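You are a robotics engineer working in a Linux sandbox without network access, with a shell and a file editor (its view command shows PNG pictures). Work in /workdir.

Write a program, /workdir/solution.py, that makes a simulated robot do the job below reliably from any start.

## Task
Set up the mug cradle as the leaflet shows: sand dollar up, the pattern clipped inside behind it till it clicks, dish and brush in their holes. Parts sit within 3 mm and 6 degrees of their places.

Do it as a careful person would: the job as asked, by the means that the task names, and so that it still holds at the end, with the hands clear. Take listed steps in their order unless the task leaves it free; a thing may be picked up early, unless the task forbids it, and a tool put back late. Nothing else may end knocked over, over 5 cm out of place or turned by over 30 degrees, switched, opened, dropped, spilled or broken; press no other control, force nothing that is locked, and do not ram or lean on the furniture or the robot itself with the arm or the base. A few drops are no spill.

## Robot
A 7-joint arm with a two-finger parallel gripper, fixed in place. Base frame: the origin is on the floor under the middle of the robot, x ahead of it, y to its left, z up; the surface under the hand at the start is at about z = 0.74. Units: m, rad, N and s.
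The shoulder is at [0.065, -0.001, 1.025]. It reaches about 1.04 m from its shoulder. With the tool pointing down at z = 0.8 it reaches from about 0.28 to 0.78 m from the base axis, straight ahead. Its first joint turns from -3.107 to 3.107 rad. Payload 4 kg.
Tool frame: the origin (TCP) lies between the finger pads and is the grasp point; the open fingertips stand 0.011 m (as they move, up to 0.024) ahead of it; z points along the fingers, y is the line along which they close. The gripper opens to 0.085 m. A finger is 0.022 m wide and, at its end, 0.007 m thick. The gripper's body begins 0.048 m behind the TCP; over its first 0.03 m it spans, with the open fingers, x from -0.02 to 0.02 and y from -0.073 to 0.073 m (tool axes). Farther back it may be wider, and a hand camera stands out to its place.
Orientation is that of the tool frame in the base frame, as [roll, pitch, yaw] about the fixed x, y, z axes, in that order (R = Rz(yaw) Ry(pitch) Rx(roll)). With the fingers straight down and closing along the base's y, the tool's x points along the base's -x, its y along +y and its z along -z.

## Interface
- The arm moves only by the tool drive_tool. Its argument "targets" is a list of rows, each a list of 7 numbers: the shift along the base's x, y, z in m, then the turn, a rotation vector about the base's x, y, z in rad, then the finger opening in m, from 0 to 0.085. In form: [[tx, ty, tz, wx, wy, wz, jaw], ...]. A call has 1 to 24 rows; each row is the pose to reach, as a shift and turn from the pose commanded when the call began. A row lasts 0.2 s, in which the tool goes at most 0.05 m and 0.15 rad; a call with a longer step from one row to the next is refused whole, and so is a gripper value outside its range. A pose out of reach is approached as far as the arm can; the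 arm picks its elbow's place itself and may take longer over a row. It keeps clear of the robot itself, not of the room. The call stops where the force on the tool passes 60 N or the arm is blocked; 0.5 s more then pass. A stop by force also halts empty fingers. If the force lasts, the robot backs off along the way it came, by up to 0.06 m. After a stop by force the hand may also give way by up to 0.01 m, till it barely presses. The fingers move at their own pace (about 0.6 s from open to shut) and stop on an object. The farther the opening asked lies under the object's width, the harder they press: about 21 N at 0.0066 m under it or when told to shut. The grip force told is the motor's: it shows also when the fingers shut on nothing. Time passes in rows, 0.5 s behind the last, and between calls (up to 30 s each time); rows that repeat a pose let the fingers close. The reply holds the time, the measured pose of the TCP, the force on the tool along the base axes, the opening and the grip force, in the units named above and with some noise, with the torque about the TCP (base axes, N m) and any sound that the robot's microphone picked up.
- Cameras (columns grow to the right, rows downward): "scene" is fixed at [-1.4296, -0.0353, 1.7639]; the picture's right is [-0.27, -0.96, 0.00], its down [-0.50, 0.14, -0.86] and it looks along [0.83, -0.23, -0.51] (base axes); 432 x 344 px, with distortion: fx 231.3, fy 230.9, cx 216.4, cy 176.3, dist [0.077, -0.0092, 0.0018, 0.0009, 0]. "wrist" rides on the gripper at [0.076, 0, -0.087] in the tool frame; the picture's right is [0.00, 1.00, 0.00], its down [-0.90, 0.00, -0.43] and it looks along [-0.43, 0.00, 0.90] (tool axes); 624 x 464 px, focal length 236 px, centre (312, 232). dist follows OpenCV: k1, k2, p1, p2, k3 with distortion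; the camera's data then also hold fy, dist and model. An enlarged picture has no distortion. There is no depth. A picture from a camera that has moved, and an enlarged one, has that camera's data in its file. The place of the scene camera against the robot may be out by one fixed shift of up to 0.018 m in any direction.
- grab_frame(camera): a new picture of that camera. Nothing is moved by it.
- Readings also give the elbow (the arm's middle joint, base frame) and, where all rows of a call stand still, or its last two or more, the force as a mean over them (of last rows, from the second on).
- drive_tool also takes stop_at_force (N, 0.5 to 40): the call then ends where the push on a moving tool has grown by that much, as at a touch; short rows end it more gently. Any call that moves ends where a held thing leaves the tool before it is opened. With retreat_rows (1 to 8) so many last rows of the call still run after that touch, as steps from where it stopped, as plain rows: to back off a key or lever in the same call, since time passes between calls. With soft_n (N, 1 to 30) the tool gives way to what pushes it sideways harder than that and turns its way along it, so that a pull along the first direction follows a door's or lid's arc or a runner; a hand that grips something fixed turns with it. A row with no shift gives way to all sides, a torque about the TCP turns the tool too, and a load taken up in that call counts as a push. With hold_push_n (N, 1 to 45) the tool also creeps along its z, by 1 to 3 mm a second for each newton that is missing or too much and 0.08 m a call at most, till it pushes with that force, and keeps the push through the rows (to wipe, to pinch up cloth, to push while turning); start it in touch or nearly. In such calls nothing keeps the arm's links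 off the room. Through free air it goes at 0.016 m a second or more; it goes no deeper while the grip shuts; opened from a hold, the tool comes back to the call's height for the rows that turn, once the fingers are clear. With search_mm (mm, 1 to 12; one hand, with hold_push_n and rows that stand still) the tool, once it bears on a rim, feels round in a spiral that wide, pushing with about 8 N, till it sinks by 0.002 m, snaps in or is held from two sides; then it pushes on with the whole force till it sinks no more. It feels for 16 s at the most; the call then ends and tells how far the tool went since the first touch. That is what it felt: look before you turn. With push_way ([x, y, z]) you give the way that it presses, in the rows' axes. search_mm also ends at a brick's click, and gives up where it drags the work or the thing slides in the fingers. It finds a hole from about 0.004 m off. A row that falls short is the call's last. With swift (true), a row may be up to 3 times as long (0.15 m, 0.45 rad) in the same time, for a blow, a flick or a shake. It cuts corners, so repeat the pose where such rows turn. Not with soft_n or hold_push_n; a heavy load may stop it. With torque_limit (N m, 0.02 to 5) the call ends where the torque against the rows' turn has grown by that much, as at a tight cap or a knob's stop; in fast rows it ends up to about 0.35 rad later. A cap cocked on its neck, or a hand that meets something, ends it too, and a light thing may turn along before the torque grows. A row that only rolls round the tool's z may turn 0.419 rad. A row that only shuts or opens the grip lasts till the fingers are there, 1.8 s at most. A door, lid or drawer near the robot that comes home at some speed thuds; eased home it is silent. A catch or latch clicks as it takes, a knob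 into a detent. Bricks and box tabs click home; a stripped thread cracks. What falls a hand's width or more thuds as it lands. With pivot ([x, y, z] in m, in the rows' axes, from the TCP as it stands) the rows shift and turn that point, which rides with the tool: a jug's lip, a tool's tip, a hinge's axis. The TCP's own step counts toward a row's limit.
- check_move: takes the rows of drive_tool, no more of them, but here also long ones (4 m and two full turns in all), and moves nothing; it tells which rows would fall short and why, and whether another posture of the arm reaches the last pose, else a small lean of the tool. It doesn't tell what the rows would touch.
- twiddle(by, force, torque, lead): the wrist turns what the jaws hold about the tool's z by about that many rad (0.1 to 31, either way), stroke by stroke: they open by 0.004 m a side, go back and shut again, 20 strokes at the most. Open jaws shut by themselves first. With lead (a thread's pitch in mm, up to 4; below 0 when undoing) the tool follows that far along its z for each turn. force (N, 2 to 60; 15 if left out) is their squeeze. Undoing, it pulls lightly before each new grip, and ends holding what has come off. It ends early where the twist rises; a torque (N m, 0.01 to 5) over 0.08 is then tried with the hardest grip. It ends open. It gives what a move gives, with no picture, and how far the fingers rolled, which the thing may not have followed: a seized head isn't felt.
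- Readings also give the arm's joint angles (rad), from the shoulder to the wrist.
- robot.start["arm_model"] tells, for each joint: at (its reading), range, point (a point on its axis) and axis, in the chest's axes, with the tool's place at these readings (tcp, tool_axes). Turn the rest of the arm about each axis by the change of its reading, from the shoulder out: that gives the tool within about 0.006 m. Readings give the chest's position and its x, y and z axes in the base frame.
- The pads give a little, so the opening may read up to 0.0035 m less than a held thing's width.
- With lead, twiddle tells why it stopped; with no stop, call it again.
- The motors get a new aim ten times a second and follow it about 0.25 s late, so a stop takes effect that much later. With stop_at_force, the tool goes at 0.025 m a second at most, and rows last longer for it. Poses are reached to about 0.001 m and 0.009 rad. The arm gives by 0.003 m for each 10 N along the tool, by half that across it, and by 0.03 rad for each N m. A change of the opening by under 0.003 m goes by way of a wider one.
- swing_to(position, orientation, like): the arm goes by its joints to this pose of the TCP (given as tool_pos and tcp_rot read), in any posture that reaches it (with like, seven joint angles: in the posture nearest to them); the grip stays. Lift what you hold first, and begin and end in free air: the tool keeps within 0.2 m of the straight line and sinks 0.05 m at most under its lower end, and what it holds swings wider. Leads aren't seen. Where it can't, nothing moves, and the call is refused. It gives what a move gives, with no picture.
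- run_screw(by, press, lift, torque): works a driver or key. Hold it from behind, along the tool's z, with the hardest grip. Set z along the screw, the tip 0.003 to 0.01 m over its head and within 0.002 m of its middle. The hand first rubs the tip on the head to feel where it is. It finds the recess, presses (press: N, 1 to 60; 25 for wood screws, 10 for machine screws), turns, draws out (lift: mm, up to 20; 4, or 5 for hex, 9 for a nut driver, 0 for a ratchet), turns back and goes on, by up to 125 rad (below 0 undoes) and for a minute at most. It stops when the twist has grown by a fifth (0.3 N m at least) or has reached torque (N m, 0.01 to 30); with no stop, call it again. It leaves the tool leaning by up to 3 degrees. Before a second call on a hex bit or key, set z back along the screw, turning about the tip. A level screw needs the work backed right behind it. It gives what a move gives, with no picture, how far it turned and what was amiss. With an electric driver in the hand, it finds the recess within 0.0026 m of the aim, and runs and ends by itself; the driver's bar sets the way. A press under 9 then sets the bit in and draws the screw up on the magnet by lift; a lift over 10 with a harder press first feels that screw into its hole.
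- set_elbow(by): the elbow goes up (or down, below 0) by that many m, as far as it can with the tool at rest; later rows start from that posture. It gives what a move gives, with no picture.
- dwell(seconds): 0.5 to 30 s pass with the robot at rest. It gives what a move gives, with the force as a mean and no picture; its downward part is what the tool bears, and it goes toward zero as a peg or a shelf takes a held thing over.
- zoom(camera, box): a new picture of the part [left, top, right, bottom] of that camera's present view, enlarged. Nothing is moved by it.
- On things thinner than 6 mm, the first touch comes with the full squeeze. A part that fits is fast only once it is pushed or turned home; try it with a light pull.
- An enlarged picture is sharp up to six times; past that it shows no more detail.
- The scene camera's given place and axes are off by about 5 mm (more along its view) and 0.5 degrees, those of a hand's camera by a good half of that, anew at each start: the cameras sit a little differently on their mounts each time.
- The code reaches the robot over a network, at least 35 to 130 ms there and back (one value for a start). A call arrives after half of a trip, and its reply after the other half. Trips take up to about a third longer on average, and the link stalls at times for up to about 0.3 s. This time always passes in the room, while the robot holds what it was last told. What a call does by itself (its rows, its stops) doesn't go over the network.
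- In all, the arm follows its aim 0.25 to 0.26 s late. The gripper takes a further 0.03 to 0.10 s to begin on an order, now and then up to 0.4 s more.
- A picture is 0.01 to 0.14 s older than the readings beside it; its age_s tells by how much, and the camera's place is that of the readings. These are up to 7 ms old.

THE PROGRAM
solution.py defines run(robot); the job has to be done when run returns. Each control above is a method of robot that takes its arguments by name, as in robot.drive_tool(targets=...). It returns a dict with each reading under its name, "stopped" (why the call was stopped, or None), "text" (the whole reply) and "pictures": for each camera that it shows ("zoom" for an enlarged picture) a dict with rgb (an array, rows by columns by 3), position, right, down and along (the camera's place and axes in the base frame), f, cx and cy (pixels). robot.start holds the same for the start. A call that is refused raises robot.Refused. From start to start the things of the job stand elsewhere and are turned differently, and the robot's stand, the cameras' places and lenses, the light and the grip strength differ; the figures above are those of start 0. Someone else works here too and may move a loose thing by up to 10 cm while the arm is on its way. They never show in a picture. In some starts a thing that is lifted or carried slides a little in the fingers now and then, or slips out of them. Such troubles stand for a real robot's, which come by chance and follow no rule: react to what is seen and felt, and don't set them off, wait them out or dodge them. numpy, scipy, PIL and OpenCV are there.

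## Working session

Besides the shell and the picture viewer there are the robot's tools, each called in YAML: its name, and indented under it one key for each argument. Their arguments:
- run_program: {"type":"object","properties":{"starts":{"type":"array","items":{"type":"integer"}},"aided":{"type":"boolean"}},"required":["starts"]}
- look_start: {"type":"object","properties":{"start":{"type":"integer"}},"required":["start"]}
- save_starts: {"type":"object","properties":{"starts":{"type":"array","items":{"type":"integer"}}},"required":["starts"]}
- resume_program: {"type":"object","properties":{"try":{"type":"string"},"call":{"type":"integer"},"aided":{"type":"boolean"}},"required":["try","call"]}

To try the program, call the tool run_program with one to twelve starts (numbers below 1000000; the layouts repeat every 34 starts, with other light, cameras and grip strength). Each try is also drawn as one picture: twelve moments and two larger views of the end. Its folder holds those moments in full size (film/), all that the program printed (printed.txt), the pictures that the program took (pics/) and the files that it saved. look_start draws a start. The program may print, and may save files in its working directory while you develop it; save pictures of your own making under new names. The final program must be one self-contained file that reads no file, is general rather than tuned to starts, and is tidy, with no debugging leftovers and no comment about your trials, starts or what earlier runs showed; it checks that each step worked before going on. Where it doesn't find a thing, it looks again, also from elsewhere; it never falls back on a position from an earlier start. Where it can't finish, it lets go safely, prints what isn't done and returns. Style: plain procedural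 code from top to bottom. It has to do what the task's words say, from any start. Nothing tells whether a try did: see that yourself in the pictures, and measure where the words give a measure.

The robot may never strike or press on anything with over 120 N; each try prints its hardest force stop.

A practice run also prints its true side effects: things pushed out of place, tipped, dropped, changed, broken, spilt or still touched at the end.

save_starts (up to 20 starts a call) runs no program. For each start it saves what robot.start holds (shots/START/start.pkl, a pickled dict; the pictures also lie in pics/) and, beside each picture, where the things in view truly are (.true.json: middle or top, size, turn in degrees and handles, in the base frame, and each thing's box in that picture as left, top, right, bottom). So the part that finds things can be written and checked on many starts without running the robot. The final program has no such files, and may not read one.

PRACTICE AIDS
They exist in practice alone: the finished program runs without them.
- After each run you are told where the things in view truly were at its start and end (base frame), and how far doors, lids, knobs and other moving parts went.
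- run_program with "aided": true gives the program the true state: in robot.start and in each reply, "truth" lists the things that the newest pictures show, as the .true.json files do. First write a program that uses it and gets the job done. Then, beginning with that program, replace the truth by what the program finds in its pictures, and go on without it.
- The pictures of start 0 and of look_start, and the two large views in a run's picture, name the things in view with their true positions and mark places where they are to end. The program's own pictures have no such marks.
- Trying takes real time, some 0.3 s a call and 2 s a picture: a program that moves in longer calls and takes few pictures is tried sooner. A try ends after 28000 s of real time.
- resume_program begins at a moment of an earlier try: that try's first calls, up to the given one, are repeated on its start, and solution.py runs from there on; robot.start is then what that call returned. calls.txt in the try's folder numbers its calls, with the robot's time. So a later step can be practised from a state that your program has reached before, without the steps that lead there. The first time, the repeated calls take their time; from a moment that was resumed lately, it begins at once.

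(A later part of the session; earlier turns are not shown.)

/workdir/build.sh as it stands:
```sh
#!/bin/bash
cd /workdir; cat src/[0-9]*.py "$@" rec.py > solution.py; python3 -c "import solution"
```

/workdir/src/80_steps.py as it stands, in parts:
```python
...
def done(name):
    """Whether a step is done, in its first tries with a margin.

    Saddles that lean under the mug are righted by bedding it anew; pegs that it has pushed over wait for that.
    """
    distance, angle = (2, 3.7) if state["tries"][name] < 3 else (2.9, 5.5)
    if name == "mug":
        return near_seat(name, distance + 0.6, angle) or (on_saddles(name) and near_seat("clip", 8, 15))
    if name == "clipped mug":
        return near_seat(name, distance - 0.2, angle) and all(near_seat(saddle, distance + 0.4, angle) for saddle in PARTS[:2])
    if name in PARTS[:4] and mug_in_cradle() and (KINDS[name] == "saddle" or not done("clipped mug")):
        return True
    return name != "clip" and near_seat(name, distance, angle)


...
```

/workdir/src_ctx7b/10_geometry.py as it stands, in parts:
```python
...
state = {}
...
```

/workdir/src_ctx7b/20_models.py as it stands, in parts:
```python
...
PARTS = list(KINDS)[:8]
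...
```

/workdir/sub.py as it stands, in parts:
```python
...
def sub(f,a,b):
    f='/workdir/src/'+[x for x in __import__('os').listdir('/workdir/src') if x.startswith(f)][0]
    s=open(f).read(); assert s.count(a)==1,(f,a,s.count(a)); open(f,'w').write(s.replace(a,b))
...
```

```bash
cd /workdir && ./build.sh && cat rec.py && cat sm.py
```

```text
# ======== development recorder
import types as _ty, pickle as _pk, traceback as _tb, time as _time, sys as _sys
np.set_printoptions(precision=2,suppress=True,linewidth=200)
_LOG=[]; _VIEWS=[]; _TRUE={}; _TXT=[]
NAMES={'saddle':'notched saddle','peg':'red peg','dish':'paint dish','brush':'chubby blue brush','clip':'pattern clip','mug':'frosted glass mug'}
def pp(T): return f"{np.round(T[:3,3]*1000,1)} {np.round(Rotation.from_matrix(T[:3,:3]).as_euler('xyz',degrees=True),1)}"
def dbg(*a): _TXT.append(f"[c{len(_LOG)} v{len(_VIEWS)-1}] "+' '.join(pp(x) if isinstance(x,np.ndarray) and x.shape==(4,4) else (f'{x:.4g}' if isinstance(x,(float,np.floating)) else str(x)) for x in a))
class _Rec:
    def __init__(s,r): s.r=r; s.start=r.start; s.Refused=r.Refused
    def __getattr__(s,n):
        f=getattr(s.r,n)
        def g(**k):
            who='/'.join(x.name for x in _tb.extract_stack()[-5:-1])
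            try: r=f(**k)
            except s.Refused as e:
                _LOG.append(f'{len(_LOG)+1} {n} REFUSED {e} {who}'); dbg('REFUSED',n,e); raise
            o={a:b for a,b in k.items() if a not in('targets','like','position','orientation')}
            L=f"{len(_LOG)+1} {n[:5]} {len(k.get('targets',[]))} {o or ''} "
            if 'tool_pos' in r:
                known=('t:','tool_pos','tcp_rot','contact_force','wrist_torque','opening','grip_force','joint angles','elbow','chest','truth','joints allow')
                extra=[l for l in r['text'].split('\n') if not l.startswith(known)]
                L+=f"t{r['t']} p{r['tool_pos']} F{r['contact_force']} M{r['wrist_torque']} o{r['opening']} g{r['grip_force']} q{np.round(r['joint angles'],1)} {r['stopped'] or ''} {extra or ''}"
                snd=[l for l in extra if any(w in l for w in ('heard','left','reach','slid'))]
                if snd: dbg('   !',snd)
            elif any(w in r['text'] for w in ('sound','click','thud','heard')): dbg('   !!',r['text'][:300])
            if r.get('truth'): _TRUE['now']=r['truth']; _TRUE.setdefault('all',[]).append((len(_LOG)+1,r['truth']))
            _LOG.append(L+' '+who); return r
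        return g
_mv=make_view
def make_view(picture,tool,opening):
    _VIEWS.append(dict(png=cv2.imencode('.png',picture['rgb'])[1],pic={k:v for k,v in picture.items() if k!='rgb'},tool=tool,opening=opening,call=len(_LOG),truth=_TRUE.get('now'),who=[x.name for x in _tb.extract_stack()[-6:-2]],state=_pk.dumps({k:({**v,'grip':_ty.SimpleNamespace(**{f:getattr(v['grip'],f) for f in Grip._fields})} if k=='way' else v) for k,v in state.items()})))
    v=_mv(picture,tool,opening); v['id']=len(_VIEWS)-1; return v
_run=run
def run(robot):
    try: _run(_Rec(robot))
    except Exception: dbg(_tb.format_exc()); print('CRASH',_tb.format_exc()[-200:])
    finally:
        open('log.txt','w').write('\n'.join(_LOG)+'\n'); open('dbg.txt','w').write('\n'.join(_TXT)+'\n'); _pk.dump(_VIEWS,open('views.pkl','wb'))
# compact summary of runs
from dev import *
import re
for R in sorted(glob.glob(f'runs/{sys.argv[1]}*')):
    if not os.path.isdir(R): continue
    L=open(R+'/dbg.txt').read().split('\n'); out=[]; taps=0
    for l in L:
        if 'PLAN' in l or 'SLIDE' in l:
            if taps: out[-1]+=f'{taps}'
            taps=0; m=re.search(r'PLAN ([a-z ]+) (True|False|\d)',l); out.append(''.join(w[0] for w in m[1].split())+('^' if m[2]=='True' else '') if m else 'slide')
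        taps+=' tap ' in l
        if 'TROUBLE' in l or 'REFUSED' in l or 'pop' in l or 'Traceback' in l: out.append('<'+l[1:l.find(']')]+' '+l[l.find(']')+2:].replace('TROUBLE the ','')[:26]+'>')
    if taps: out[-1]+=f'{taps}'
    F=[(np.linalg.norm(eval(m[1])),l.split()[0]) for l in open(R+'/log.txt') if (m:=re.search(r' F(\[.*?\])',l)) and 'push_clip' not in l]
    print(R[5:],' '.join(out),'Fmax %.0f@%s'%max(F))
    V=loadrun(R); T={}
    if V[-1]['truth']:
        for r in V[-3:]:
            for x in r['truth']: T[(x['name'],round(x['centre'][0]*50),round(x['centre'][1]*50))]=x
        b=[x for x in T.values() if x['name']=='cradle base'][0]; B=shift([*b['centre'][:2],0.76])@turn(Z*b['yaw']*DEG)
        print('     ',' '.join(f"{x['name'].split()[-1]}({p[0]:.1f},{p[1]:.1f})t{x['tilt']}" if x['name'][-3:] in('mug','lip') else f"{x['name'].split()[-1][0]}t{x['tilt']}" for x in T.values() if x['name'] in NAMES.values() for p in [apply(inverse(B),x['centre'])*1e3]))
```

run_program:
  starts: [165,166,167,168,169,170,171,172,173,174,175,176]
  aided: true

```text
start 165: the program ran to its end; ended at 643 s after 359 calls; force stops 0; side effects: none; picture: runs/053_start165/film.png
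truly, at the start (base frame, m): cradle base middle [0.317, 0.416, 0.75], turned -45.0 degrees; notched saddle middle [0.052, 0.656, 0.779], turned -48.0 degrees; red peg middle [0.098, 0.516, 0.787], turned -48.0 degrees; notched saddle middle [0.092, 0.612, 0.779], turned -48.0 degrees; red peg middle [0.187, 0.596, 0.787], turned -48.0 degrees; frosted glass mug middle [0.49, 0.244, 0.805], turned -31.0 degrees; paint dish middle [0.442, 0.141, 0.77], turned -51.0 degrees; chubby blue brush middle [0.502, 0.074, 0.821], turned -51.0 degrees; pattern clip middle [0.642, 0.207, 0.816], turned -51.0 degrees; mug board middle [0.511, 0.198, 0.789], turned -51.0 degrees
truly, at the end (base frame, m): cradle base middle [0.317, 0.414, 0.75], turned -45.0 degrees; notched saddle middle [0.272, 0.442, 0.783], turned -45.0 degrees; red peg middle [0.359, 0.482, 0.791], turned -112.0 degrees; notched saddle middle [0.309, 0.406, 0.784], turned 135.0 degrees; red peg middle [0.243, 0.47, 0.791], turned -73.0 degrees; frosted glass mug middle [0.296, 0.446, 0.837], turned -135.0 degrees; paint dish middle [0.344, 0.317, 0.762], turned -136.0 degrees; chubby blue brush middle [0.428, 0.387, 0.825], turned -35.0 degrees; pattern clip middle [0.296, 0.418, 0.889], turned -135.0 degrees; cradle parts board middle [0.099, 0.604, 0.749], turned -48.0 degrees
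The cradle is set up.

start 166: the program ran to its end; ended at 680 s after 359 calls; force stops 0; side effects: none; picture: runs/053_start166/film.png
truly, at the start (base frame, m): cradle base middle [0.317, 0.416, 0.75], turned -45.0 degrees; notched saddle middle [0.034, 0.67, 0.779], turned -49.0 degrees; red peg middle [0.078, 0.529, 0.787], turned -49.0 degrees; notched saddle middle [0.073, 0.625, 0.779], turned -49.0 degrees; red peg middle [0.168, 0.608, 0.787], turned -49.0 degrees; frosted glass mug middle [0.492, 0.242, 0.805], turned -28.0 degrees; paint dish middle [0.448, 0.137, 0.77], turned -48.0 degrees; chubby blue brush middle [0.512, 0.073, 0.821], turned -48.0 degrees; pattern clip middle [0.645, 0.213, 0.816], turned -48.0 degrees; cradle parts board middle [0.08, 0.617, 0.749], turned -49.0 degrees
truly, at the end (base frame, m): cradle base middle [0.317, 0.416, 0.75], turned -45.0 degrees; notched saddle middle [0.272, 0.444, 0.783], turned -45.0 degrees; red peg middle [0.359, 0.482, 0.791], turned -101.0 degrees; notched saddle middle [0.309, 0.407, 0.783], turned 135.0 degrees; red peg middle [0.244, 0.472, 0.791], turned -73.0 degrees; frosted glass mug middle [0.297, 0.447, 0.837], turned -135.0 degrees; paint dish middle [0.343, 0.318, 0.762], turned -153.0 degrees; chubby blue brush middle [0.428, 0.389, 0.825], turned -33.0 degrees; pattern clip middle [0.296, 0.42, 0.889], turned -135.0 degrees; cradle parts board middle [0.08, 0.617, 0.749], turned -49.0 degrees
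Trouble: the front saddle slipped out of the fingers.
The cradle is set up.

start 167: the program ran to its end; ended at 525 s after 271 calls; force stops 0; side effects: none; picture: runs/053_start167/film.png
truly, at the start (base frame, m): cradle base middle [0.303, 0.351, 0.75], turned -42.0 degrees; notched saddle middle [0.114, 0.712, 0.779], turned -58.0 degrees; red peg middle [0.134, 0.565, 0.787], turned -58.0 degrees; notched saddle middle [0.146, 0.66, 0.779], turned -58.0 degrees; red peg middle [0.236, 0.628, 0.787], turned -58.0 degrees; frosted glass mug middle [0.55, 0.244, 0.805], turned -31.0 degrees; paint dish middle [0.502, 0.141, 0.77], turned -51.0 degrees; chubby blue brush middle [0.562, 0.075, 0.821], turned -51.0 degrees; pattern clip middle [0.702, 0.208, 0.816], turned -51.0 degrees; mug board middle [0.571, 0.198, 0.789], turned -51.0 degrees
truly, at the end (base frame, m): cradle base middle [0.303, 0.351, 0.75], turned -42.0 degrees; notched saddle middle [0.295, 0.342, 0.783], turned 138.0 degrees; red peg middle [0.342, 0.42, 0.791], turned -98.0 degrees; notched saddle middle [0.256, 0.376, 0.783], turned 138.0 degrees; red peg middle [0.226, 0.403, 0.791], turned -104.0 degrees; frosted glass mug middle [0.28, 0.382, 0.837], turned -132.0 degrees; paint dish middle [0.335, 0.255, 0.762], turned -156.0 degrees; chubby blue brush middle [0.415, 0.33, 0.825], turned -31.0 degrees; pattern clip middle [0.281, 0.354, 0.889], turned -132.0 degrees; cradle parts board middle [0.151, 0.652, 0.749], turned -58.0 degrees
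The cradle is set up.

start 168: the program ran to its end; ended at 483 s after 250 calls; force stops 0; side effects: none; picture: runs/053_start168/film.png
truly, at the start (base frame, m): cradle base middle [0.352, 0.451, 0.75], turned -45.0 degrees; notched saddle middle [0.043, 0.69, 0.779], turned -31.0 degrees; red peg middle [0.127, 0.569, 0.787], turned -31.0 degrees; notched saddle middle [0.094, 0.659, 0.779], turned -31.0 degrees; red peg middle [0.189, 0.671, 0.787], turned -31.0 degrees; frosted glass mug middle [0.536, 0.29, 0.805], turned -25.0 degrees; paint dish middle [0.498, 0.182, 0.77], turned -45.0 degrees; chubby blue brush middle [0.566, 0.122, 0.821], turned -45.0 degrees; pattern clip middle [0.691, 0.269, 0.816], turned -45.0 degrees; mug board middle [0.562, 0.246, 0.789], turned -45.0 degrees; cradle parts board middle [0.103, 0.654, 0.749], turned -31.0 degrees; leaflet middle [0.57, 0.676, 0.873], turned -43.0 degrees
truly, at the end (base frame, m): cradle base middle [0.352, 0.451, 0.75], turned -45.0 degrees; notched saddle middle [0.344, 0.443, 0.783], turned 135.0 degrees; red peg middle [0.395, 0.518, 0.791], turned -78.0 degrees; notched saddle middle [0.307, 0.479, 0.783], turned -45.0 degrees; red peg middle [0.279, 0.507, 0.791], turned -76.0 degrees; frosted glass mug middle [0.332, 0.483, 0.837], turned -135.0 degrees; paint dish middle [0.379, 0.354, 0.762], turned -143.0 degrees; chubby blue brush middle [0.464, 0.424, 0.825], turned -30.0 degrees; pattern clip middle [0.332, 0.455, 0.889], turned -135.0 degrees; cradle parts board middle [0.103, 0.654, 0.749], turned -31.0 degrees
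The cradle is set up.

start 169: the program ran to its end; ended at 551 s after 285 calls; force stops 0; side effects: none; picture: runs/053_start169/film.png
truly, at the start (base frame, m): cradle base middle [0.409, 0.438, 0.75], turned -134.0 degrees; notched saddle middle [0.081, 0.664, 0.779], turned -44.0 degrees; red peg middle [0.135, 0.526, 0.787], turned -44.0 degrees; notched saddle middle [0.124, 0.622, 0.779], turned -44.0 degrees; red peg middle [0.219, 0.612, 0.787], turned -44.0 degrees; frosted glass mug middle [0.545, 0.278, 0.805], turned -35.0 degrees; paint dish middle [0.503, 0.157, 0.77], turned -49.0 degrees; chubby blue brush middle [0.566, 0.092, 0.821], turned -49.0 degrees; pattern clip middle [0.701, 0.23, 0.816], turned -49.0 degrees; mug board middle [0.571, 0.216, 0.789], turned -49.0 degrees; cradle parts board middle [0.131, 0.615, 0.749], turned -44.0 degrees; leaflet middle [0.603, 0.654, 0.873], turned -41.0 degrees
truly, at the end (base frame, m): cradle base middle [0.409, 0.438, 0.75], turned -134.0 degrees; notched saddle middle [0.401, 0.446, 0.783], turned -134.0 degrees; notched saddle middle [0.437, 0.483, 0.783], turned -135.0 degrees; red peg middle [0.477, 0.395, 0.791], turned -38.0 degrees; frosted glass mug middle [0.44, 0.458, 0.837], turned 135.0 degrees; paint dish middle [0.312, 0.409, 0.762], turned 37.0 degrees; chubby blue brush middle [0.384, 0.325, 0.825], turned -7.0 degrees; pattern clip middle [0.413, 0.458, 0.889], turned 135.0 degrees; leaflet middle [0.603, 0.654, 0.873], turned -41.0 degrees; cradle parts board middle [0.131, 0.615, 0.749], turned -44.0 degrees
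The cradle is set up.

start 170: the program ran to its end; ended at 590 s after 307 calls; force stops 0; side effects: none; picture: runs/053_start170/film.png
truly, at the start (base frame, m): cradle base middle [0.327, 0.411, 0.75], turned -150.0 degrees; notched saddle middle [0.049, 0.691, 0.779], turned -54.0 degrees; red peg middle [0.081, 0.546, 0.787], turned -54.0 degrees; notched saddle middle [0.085, 0.642, 0.779], turned -54.0 degrees; red peg middle [0.178, 0.618, 0.787], turned -54.0 degrees; frosted glass mug middle [0.489, 0.233, 0.805], turned -25.0 degrees; paint dish middle [0.451, 0.126, 0.77], turned -45.0 degrees; chubby blue brush middle [0.518, 0.066, 0.821], turned -45.0 degrees; pattern clip middle [0.644, 0.212, 0.816], turned -45.0 degrees; cradle parts board middle [0.091, 0.634, 0.749], turned -54.0 degrees
truly, at the end (base frame, m): cradle base middle [0.327, 0.411, 0.75], turned -150.0 degrees; notched saddle middle [0.321, 0.421, 0.784], turned -150.0 degrees; red peg middle [0.382, 0.353, 0.791], turned -63.0 degrees; notched saddle middle [0.366, 0.448, 0.783], turned -150.0 degrees; red peg middle [0.401, 0.467, 0.791], turned -75.0 degrees; frosted glass mug middle [0.363, 0.422, 0.837], turned 121.0 degrees; paint dish middle [0.227, 0.41, 0.762], turned 25.0 degrees; chubby blue brush middle [0.274, 0.31, 0.825], turned -15.0 degrees; pattern clip middle [0.336, 0.43, 0.889], turned 121.0 degrees; mug board middle [0.515, 0.189, 0.789], turned -45.0 degrees
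Trouble: the handle peg is out of the fingertips' reach.
Trouble: the handle peg is out of the fingertips' reach.
The cradle is set up.

start 171: the program ran to its end; ended at 631 s after 344 calls; force stops 0; side effects: none; picture: runs/053_start171/film.png
truly, at the start (base frame, m): cradle base middle [0.468, 0.07, 0.75], turned -90.0 degrees; notched saddle middle [0.459, 0.465, 0.779], turned -99.0 degrees; notched saddle middle [0.45, 0.405, 0.779], turned -99.0 degrees; frosted glass mug middle [0.461, -0.181, 0.805], turned -70.0 degrees; paint dish middle [0.358, -0.23, 0.77], turned -90.0 degrees; chubby blue brush middle [0.363, -0.32, 0.821], turned -90.0 degrees; pattern clip middle [0.555, -0.305, 0.816], turned -90.0 degrees; mug board middle [0.448, -0.23, 0.789], turned -90.0 degrees; leaflet middle [0.743, 0.046, 0.873], turned -88.0 degrees
truly, at the end (base frame, m): cradle base middle [0.468, 0.07, 0.75], turned -90.0 degrees; notched saddle middle [0.456, 0.07, 0.784], turned 90.0 degrees; red peg middle [0.456, 0.162, 0.791], turned -109.0 degrees; notched saddle middle [0.456, 0.122, 0.783], turned -90.0 degrees; red peg middle [0.545, 0.087, 0.791], turned -149.0 degrees; frosted glass mug middle [0.476, 0.107, 0.837], turned -180.0 degrees; paint dish middle [0.418, -0.018, 0.762], turned 178.0 degrees; chubby blue brush middle [0.528, -0.028, 0.825], turned -79.0 degrees; pattern clip middle [0.456, 0.088, 0.889], turned -179.0 degrees; cradle parts board middle [0.449, 0.395, 0.749], turned -99.0 degrees
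The cradle is set up.

start 172: the program ran to its end; ended at 524 s after 276 calls; force stops 0; side effects: none; picture: runs/053_start172/film.png
truly, at the start (base frame, m): cradle base middle [0.443, 0.082, 0.75], turned -93.0 degrees; notched saddle middle [0.478, 0.469, 0.779], turned -89.0 degrees; red peg middle [0.421, 0.332, 0.787], turned -89.0 degrees; notched saddle middle [0.479, 0.409, 0.779], turned -89.0 degrees; red peg middle [0.541, 0.335, 0.787], turned -89.0 degrees; frosted glass mug middle [0.504, -0.169, 0.805], turned -64.0 degrees; paint dish middle [0.407, -0.229, 0.77], turned -84.0 degrees; chubby blue brush middle [0.422, -0.318, 0.821], turned -84.0 degrees; pattern clip middle [0.611, -0.282, 0.816], turned -84.0 degrees; mug board middle [0.497, -0.219, 0.789], turned -84.0 degrees
truly, at the end (base frame, m): cradle base middle [0.443, 0.082, 0.75], turned -93.0 degrees; notched saddle middle [0.431, 0.082, 0.784], turned 87.0 degrees; red peg middle [0.436, 0.174, 0.791], turned -101.0 degrees; notched saddle middle [0.433, 0.134, 0.783], turned -93.0 degrees; red peg middle [0.521, 0.095, 0.791], turned -81.0 degrees; frosted glass mug middle [0.453, 0.118, 0.837], turned 177.0 degrees; paint dish middle [0.389, -0.003, 0.762], turned 164.0 degrees; chubby blue brush middle [0.498, -0.018, 0.825], turned -77.0 degrees; pattern clip middle [0.432, 0.1, 0.889], turned 177.0 degrees; cradle parts board middle [0.48, 0.399, 0.749], turned -89.0 degrees
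The cradle is set up.

start 173: the program ran to its end; ended at 576 s after 309 calls; force stops 0; side effects: none; picture: runs/053_start173/film.png
truly, at the start (base frame, m): cradle base middle [0.347, 0.404, 0.75], turned -51.0 degrees; notched saddle middle [0.123, 0.707, 0.779], turned -44.0 degrees; red peg middle [0.178, 0.569, 0.787], turned -44.0 degrees; notched saddle middle [0.166, 0.665, 0.779], turned -44.0 degrees; red peg middle [0.262, 0.655, 0.787], turned -44.0 degrees; frosted glass mug middle [0.602, 0.282, 0.805], turned -31.0 degrees; paint dish middle [0.552, 0.18, 0.77], turned -51.0 degrees; chubby blue brush middle [0.612, 0.113, 0.821], turned -51.0 degrees; pattern clip middle [0.753, 0.244, 0.816], turned -51.0 degrees; mug board middle [0.622, 0.236, 0.789], turned -51.0 degrees
truly, at the end (base frame, m): cradle base middle [0.347, 0.403, 0.75], turned -51.0 degrees; notched saddle middle [0.339, 0.395, 0.784], turned 129.0 degrees; red peg middle [0.397, 0.466, 0.791], turned -95.0 degrees; notched saddle middle [0.305, 0.436, 0.783], turned 129.0 degrees; red peg middle [0.28, 0.466, 0.791], turned -95.0 degrees; frosted glass mug middle [0.331, 0.437, 0.837], turned -140.0 degrees; paint dish middle [0.365, 0.304, 0.762], turned -162.0 degrees; chubby blue brush middle [0.455, 0.366, 0.825], turned -40.0 degrees; pattern clip middle [0.327, 0.409, 0.89], turned -141.0 degrees; cradle parts board middle [0.173, 0.658, 0.749], turned -44.0 degrees
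The cradle is set up.

start 174: the program ran to its end; ended at 550 s after 289 calls; force stops 0; side effects: none; picture: runs/053_start174/film.png
truly, at the start (base frame, m): cradle base middle [0.332, 0.561, 0.75], turned -132.0 degrees; notched saddle middle [0.056, 0.773, 0.779], turned -49.0 degrees; red peg middle [0.1, 0.632, 0.787], turned -49.0 degrees; notched saddle middle [0.096, 0.728, 0.779], turned -49.0 degrees; red peg middle [0.19, 0.711, 0.787], turned -49.0 degrees; frosted glass mug middle [0.489, 0.38, 0.805], turned -24.0 degrees; paint dish middle [0.452, 0.272, 0.77], turned -44.0 degrees; chubby blue brush middle [0.521, 0.213, 0.821], turned -44.0 degrees; pattern clip middle [0.643, 0.361, 0.816], turned -44.0 degrees; cradle parts board middle [0.102, 0.72, 0.749], turned -49.0 degrees
truly, at the end (base frame, m): cradle base middle [0.332, 0.562, 0.75], turned -132.0 degrees; notched saddle middle [0.358, 0.608, 0.783], turned 48.0 degrees; red peg middle [0.402, 0.522, 0.791], turned -76.0 degrees; notched saddle middle [0.323, 0.569, 0.783], turned -132.0 degrees; frosted glass mug middle [0.363, 0.583, 0.837], turned 138.0 degrees; paint dish middle [0.236, 0.529, 0.762], turned 48.0 degrees; chubby blue brush middle [0.311, 0.448, 0.825], turned -36.0 degrees; pattern clip middle [0.335, 0.582, 0.889], turned 138.0 degrees; cradle parts board middle [0.102, 0.72, 0.749], turned -49.0 degrees
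The cradle is set up.

start 175: the program ran to its end; ended at 563 s after 300 calls; force stops 0; side effects: none; picture: runs/053_start175/film.png
truly, at the start (base frame, m): cradle base middle [0.419, 0.391, 0.75], turned -35.0 degrees; notched saddle middle [0.117, 0.628, 0.779], turned -39.0 degrees; red peg middle [0.184, 0.497, 0.787], turned -39.0 degrees; notched saddle middle [0.164, 0.59, 0.779], turned -39.0 degrees; red peg middle [0.26, 0.59, 0.787], turned -39.0 degrees; frosted glass mug middle [0.599, 0.201, 0.805], turned -25.0 degrees; paint dish middle [0.561, 0.093, 0.77], turned -45.0 degrees; chubby blue brush middle [0.628, 0.033, 0.821], turned -45.0 degrees; pattern clip middle [0.753, 0.18, 0.816], turned -45.0 degrees; cradle parts board middle [0.172, 0.584, 0.749], turned -39.0 degrees
truly, at the end (base frame, m): cradle base middle [0.419, 0.391, 0.75], turned -35.0 degrees; notched saddle middle [0.412, 0.381, 0.783], turned 145.0 degrees; red peg middle [0.45, 0.465, 0.791], turned -73.0 degrees; notched saddle middle [0.37, 0.411, 0.783], turned -35.0 degrees; red peg middle [0.337, 0.433, 0.791], turned -54.0 degrees; frosted glass mug middle [0.394, 0.419, 0.837], turned -125.0 degrees; paint dish middle [0.462, 0.3, 0.762], turned -140.0 degrees; chubby blue brush middle [0.534, 0.385, 0.825], turned -20.0 degrees; pattern clip middle [0.398, 0.392, 0.889], turned -125.0 degrees; cradle parts board middle [0.172, 0.584, 0.749], turned -39.0 degrees
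The cradle is set up.

start 176: the program ran to its end; ended at 486 s after 259 calls; force stops 0; side effects: none; picture: runs/053_start176/film.png
truly, at the start (base frame, m): cradle base middle [0.387, 0.416, 0.75], turned -45.0 degrees; notched saddle middle [0.111, 0.666, 0.779], turned -52.0 degrees; notched saddle middle [0.148, 0.619, 0.779], turned -52.0 degrees; red peg middle [0.242, 0.596, 0.787], turned -52.0 degrees; frosted glass mug middle [0.549, 0.231, 0.805], turned -25.0 degrees; paint dish middle [0.51, 0.124, 0.77], turned -45.0 degrees; chubby blue brush middle [0.577, 0.063, 0.821], turned -45.0 degrees; pattern clip middle [0.703, 0.209, 0.816], turned -45.0 degrees; mug board middle [0.574, 0.187, 0.789], turned -45.0 degrees; leaflet middle [0.581, 0.633, 0.873], turned -57.0 degrees
truly, at the end (base frame, m): cradle base middle [0.387, 0.416, 0.75], turned -45.0 degrees; notched saddle middle [0.379, 0.407, 0.784], turned 135.0 degrees; red peg middle [0.43, 0.482, 0.791], turned -97.0 degrees; notched saddle middle [0.342, 0.444, 0.783], turned -45.0 degrees; red peg middle [0.314, 0.472, 0.791], turned -77.0 degrees; frosted glass mug middle [0.367, 0.448, 0.837], turned -135.0 degrees; paint dish middle [0.413, 0.318, 0.762], turned -150.0 degrees; chubby blue brush middle [0.5, 0.388, 0.825], turned -31.0 degrees; pattern clip middle [0.366, 0.42, 0.889], turned -135.0 degrees; cradle parts board middle [0.154, 0.611, 0.749], turned -52.0 degrees
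The cradle is set up.
```

```bash
cd /workdir; python3 sm.py 053 | cut -c1-230; grep -n "inspect\|PLAN\|TROUBLE" runs/053_start170/dbg.txt | tail -50 | cut -c1-200
```

```text
053_start165 rs16 fs3 fp2 hp2 m m c p cm d2 b2 Fmax 4@290
      st0 pt0 st0 pt0 mug(-37.5,7.8)t83 dt0 bt0 clip(-17.7,-12.0)t83
053_start166 rs4 fs <c60 v18 front saddle slipped out o> fs^ fs3 fp2 hp3 m m c p d2 b2 Fmax 4@205
      st0 pt0 st0 pt0 mug(-36.1,7.8)t83 dt0 bt0 clip(-17.7,-12.0)t83
053_start167 rs2 fs2 fp2 hp2 m c p d2 b2 Fmax 4@145
      st0 pt0 st0 pt1 mug(-37.8,7.6)t83 dt0 bt0 clip(-18.4,-12.5)t83
053_start168 rs2 fs2 fp2 hp2 m c p d2 b2 Fmax 4@136
      st0 pt0 st0 pt0 mug(-36.8,8.5)t83 dt0 bt0 clip(-17.0,-11.3)t83
053_start169 rs2 fs2 fp2 hp2 m c p cm s d2 b2 Fmax 4@128
      st0 pt0 st0 pt0 mug(-35.9,8.4)t83 dt0 bt0 clip(-17.2,-11.0)t83
053_start170 rs3 fs2 fp2 hp2 m m c p d <c253 v76 handle peg is out of the f> <c253 v76 handle peg is out of the f>2 b2 cm Fmax 4@294
      st1 pt0 st0 pt0 mug(-36.7,8.5)t83 dt0 bt0 clip(-17.3,-12.0)t83
053_start171 rs8 rs2 fs4 fp2 hp3 m m c p d6 b2 Fmax 4@179
      st0 pt0 st0 pt0 mug(-37.0,8.0)t83 dt0 bt0 clip(-18.0,-12.0)t83
053_start172 rs3 fs4 fp7 hp3 m c p d2 b2 Fmax 4@164
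      st0 pt0 st0 pt0 mug(-36.5,8.1)t83 dt0 bt0 clip(-17.4,-11.9)t83
053_start173 rs4 rs3 fs5 fp4 hp2 m c p d2 b2 Fmax 9@30
      st1 pt0 st0 pt0 mug(-36.5,9.0)t82 dt0 bt0 clip(-17.2,-11.8)t82
053_start174 rs3 fs2 fp3 hp2 m c p cm d2 b2 Fmax 4@221
      st0 pt0 st0 pt0 mug(-36.3,9.0)t83 dt0 bt0 clip(-16.9,-11.2)t83
053_start175 rs2 fs6 fp3 hp2 m c p cm d2 b2 Fmax 4@149
      st0 pt0 st0 pt0 mug(-36.5,8.6)t83 dt0 bt0 clip(-17.8,-11.2)t83
053_start176 rs2 fs2 fp2 hp3 m c p d2 b2 Fmax 3@132
      st0 pt0 st0 pt0 mug(-36.8,8.5)t83 dt0 bt0 clip(-17.7,-12.0)t83
63:[c96 v29] inspect foot peg [-0.2  1.1 -0. ] [0.6 0.4 0. ] 0.9778
64:[c96 v29] PLAN handle peg False 0.6205 [ 0.  0. 70.] [180.   0.  90.] [ 1.53  0.7  -0.    1.37  0.    1.07  0.74] [ 0.83  0.56 -0.    1.64  0.    0.95  1.27]
76:[c119 v34] inspect rear saddle [-0.6  0.6 -1.4] [ 0.  -0.  -0.1] 0.989
77:[c119 v34] inspect front saddle [ 0.3  0.1 -1.6] [-0.1 -0.  -0.1] 0.9671
78:[c119 v34] inspect foot peg [ 0.2  1.1 -0.1] [ 0.8 -0.2 -0. ] 0.9874
79:[c119 v34] inspect handle peg [ 0.2  0.2 -0.3] [-0.4  0.3  0. ] 0.9826
84:[c125 v37] PLAN mug False 1.448 [-52.7  13.1  91.6] [-173.9  -34.8 -103.5] [ 0.1   0.47  0.03  1.91 -0.99  0.64  1.64] [1.48 0.45 0.02 2.16 1.66 0.61 0.54]
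99:[c152 v46] inspect rear saddle [-0.3  0.1  0.1] [ 0.2 -0.1  0.5] 0.8879
100:[c152 v46] inspect front saddle [-0.   0.2  0.6] [-0.2  1.   0.5] 0.9077
101:[c152 v46] inspect foot peg [-0.2 -0.1  0. ] [-0.2 -0.1  0. ] 0.958
102:[c152 v46] inspect handle peg [ 0.1 -0.1  1. ] [ 0.5  0.6 -0. ] 0.6798
103:[c152 v46] inspect mug [-0.1 -0.2  3.5] [0.  0.3 0. ] 0.9187
104:[c152 v46] PLAN mug False 1.492 [-52.7  13.1  91.6] [-173.9  -34.8 -103.5] [1.54 0.49 0.   2.24 1.76 0.67 0.34] [1.48 0.45 0.02 2.16 1.66 0.61 0.54]
117:[c177 v54] inspect rear saddle [ 0.   0.2 -0.3] [ 0.4 -0.7  0.4] 0.7664
118:[c177 v54] inspect front saddle [ 0.2  0.1 -0.5] [-0.1  0.1  0.4] 0.9692
119:[c177 v54] inspect foot peg [-0.1 -0.  -0.3] [-0.1 -0.   0. ] 0.9744
120:[c177 v54] inspect handle peg [-0.5 -0.2  0.5] [-1.   0.3  0. ] 0.6731
121:[c177 v54] inspect mug [-0.1  0.  -0.1] [0.  0.  2.1] 0.9429
126:[c183 v57] PLAN clip False 4.687 [  0.  -13.3  25.3] [-180.   55.  -90.] [ 0.09  0.55 -0.02  1.92 -1.64  0.49 -0.98] [ 1.44  0.24 -0.    2.18  0.8   0.58 -1.55]
141:[c208 v64] PLAN push 2.197 [  0.  -29.5  24.9] [-180.   72.  -90.] [ 1.17  0.31 -0.    1.74  0.17  0.96 -0.72]
157:[c229 v70] inspect rear saddle [ 0.2  0.1 -0.5] [ 0.5 -0.2  0.5] 0.8247
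158:[c229 v70] inspect front saddle [ 0.2 -0.1 -0.5] [0.1 0.1 0.6] 1
159:[c229 v70] inspect foot peg [-0.1 -0.3  0.1] [-0.2 -0.9  0. ] 0.9909
160:[c229 v70] inspect handle peg [-0.6 -0.1  0.4] [-0.3  0.2  0. ] 0.6667
161:[c229 v70] inspect clipped mug [-0.1  0.4 -1.6] [ 0.2 -0.1  0.3] 0.9072
162:[c229 v70] PLAN dish False 0.7731 [ 0.   4.3 35.4] [180.  15.  90.] [ 0.49  0.55 -0.01  1.8   0.29  0.94  0.89] [ 1.36  0.57 -0.02  1.8   0.36  0.85  1.17]
175:[c253 v76] inspect rear saddle [ 0.1  0.1 -0.4] [ 0.4 -0.3  0.7] 0.7843
176:[c253 v76] inspect front saddle [ 0.  -0.1 -0.3] [-0.  -0.   0.6] 1
177:[c253 v76] inspect foot peg [-0.2  0.1 -0.3] [ 0.1 -1.2 -0. ] 0.8788
178:[c253 v76] inspect handle peg [-0.4  0.2 -1.5] [ 3.2 -0.6 -0.2] 0.6758
179:[c253 v76] inspect clipped mug [-0.2  0.4 -1.7] [ 0.2 -0.1  0.1] 0.8848
180:[c253 v76] inspect dish [-0.3  0.3 -0.3] [-0.4 -0.4  0. ] 0.9967
181:[c253 v76] TROUBLE the handle peg is out of the fingertips' reach
182:[c253 v76] TROUBLE the handle peg is out of the fingertips' reach
187:[c259 v79] PLAN brush False 0.4568 [  0.    0.  104.5] [180.   0.  90.] [ 0.14  0.45 -0.    1.6   0.    1.09 -0.31] [ 0.97  0.31 -0.    1.92  0.    0.91 -0.61]
199:[c282 v84] inspect rear saddle [ 0.3  0.1 -0.4] [ 0.4 -0.4  0.5] 0.7525
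200:[c282 v84] inspect front saddle [ 0.3  0.  -0.5] [-0.1 -0.   0.5] 1
201:[c282 v84] inspect foot peg [ 0.2 -0.1 -0. ] [-0.3 -1.1  0. ] 1
202:[c282 v84] inspect handle peg [-0.4  0.2  0.3] [-0.1 -0.1  0. ] 0.6609
203:[c282 v84] inspect clipped mug [-0.2  0.3 -2. ] [ 0.4  0.  -0.1] 0.9077
204:[c282 v84] inspect dish [-0.1  0.3 -0.4] [-0.4 -0.2  0. ] 0.9959
205:[c282 v84] inspect brush [-0.4 -0.  -0.1] [-0.2  0.1 -0. ] 0.7681
206:[c282 v84] PLAN clipped mug False 2.886 [  0.   69.5 116. ] [180.  68.  90.] [ 1.17  0.29 -0.    1.86  0.23  0.79 -0.79] [ 1.13  0.31 -0.    1.73  0.19  0.9  -0.71]
219:[c306 v92] inspect rear saddle [-0.3  0.1 -0.1] [0.3 0.8 0.2] 0.7624
220:[c306 v92] inspect front saddle [-0.3  0.1  0.6] [-0.   0.6  0.2] 1
221:[c306 v92] inspect foot peg [-0.2 -0.3 -0.2] [-0.7 -0.1 -0. ] 0.8917
222:[c306 v92] inspect handle peg [-0.6 -0.2  0.8] [-0.6  0.3  0. ] 0.7186
223:[c306 v92] inspect clipped mug [0.1 0.  0.3] [0.1 0.1 0.8] 0.9126
224:[c306 v92] inspect dish [-0.1  0.3 -0.4] [-0.4 -0.3  0. ] 1
225:[c306 v92] inspect brush [-0.3  0.   1.2] [0.  0.1 0. ] 0.8401
```

```bash
cd /workdir && cat sub.py && cat > e.py <<'EOF'
from sub import *
sub('80','''    """Whether a step is done, in its first tries with a margin.
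''','''    """Whether a step is done, with a margin in its first tries and for as long as the work has not gone past it.
''')
sub('80','''    distance, angle = (2, 3.7) if state["tries"][name] < 3 else (2.9, 5.5)
''','''    passed = state["tries"]["dish"] and name not in PARTS[6:]
    distance, angle = (2.9, 5.5) if passed or state["tries"][name] >= 3 else (2, 3.7)
''')
EOF
python3 e.py && ./build.sh && grep -n "passed" src/80*
```

```text
import re
def sub(f,a,b):
    f='/workdir/src/'+[x for x in __import__('os').listdir('/workdir/src') if x.startswith(f)][0]
    s=open(f).read(); assert s.count(a)==1,(f,a,s.count(a)); open(f,'w').write(s.replace(a,b))
def fn(name,new=''):
    "replace (or delete) a top-level function"
    import glob
    for f in glob.glob('/workdir/src/*.py'):
        s=open(f).read(); m=re.search(r'^(@cache\n)?def '+name+r'\(.*?(?=^\S|\Z)',s,re.S|re.M)
        if m:
            open(f,'w').write(s[:m.start()]+(new.strip('\n')+'\n\n\n' if new else '')+s[m.end():]); return
    raise KeyError(name)
336:    passed = state["tries"]["dish"] and name not in PARTS[6:]
337:    distance, angle = (2.9, 5.5) if passed or state["tries"][name] >= 3 else (2, 3.7)
```

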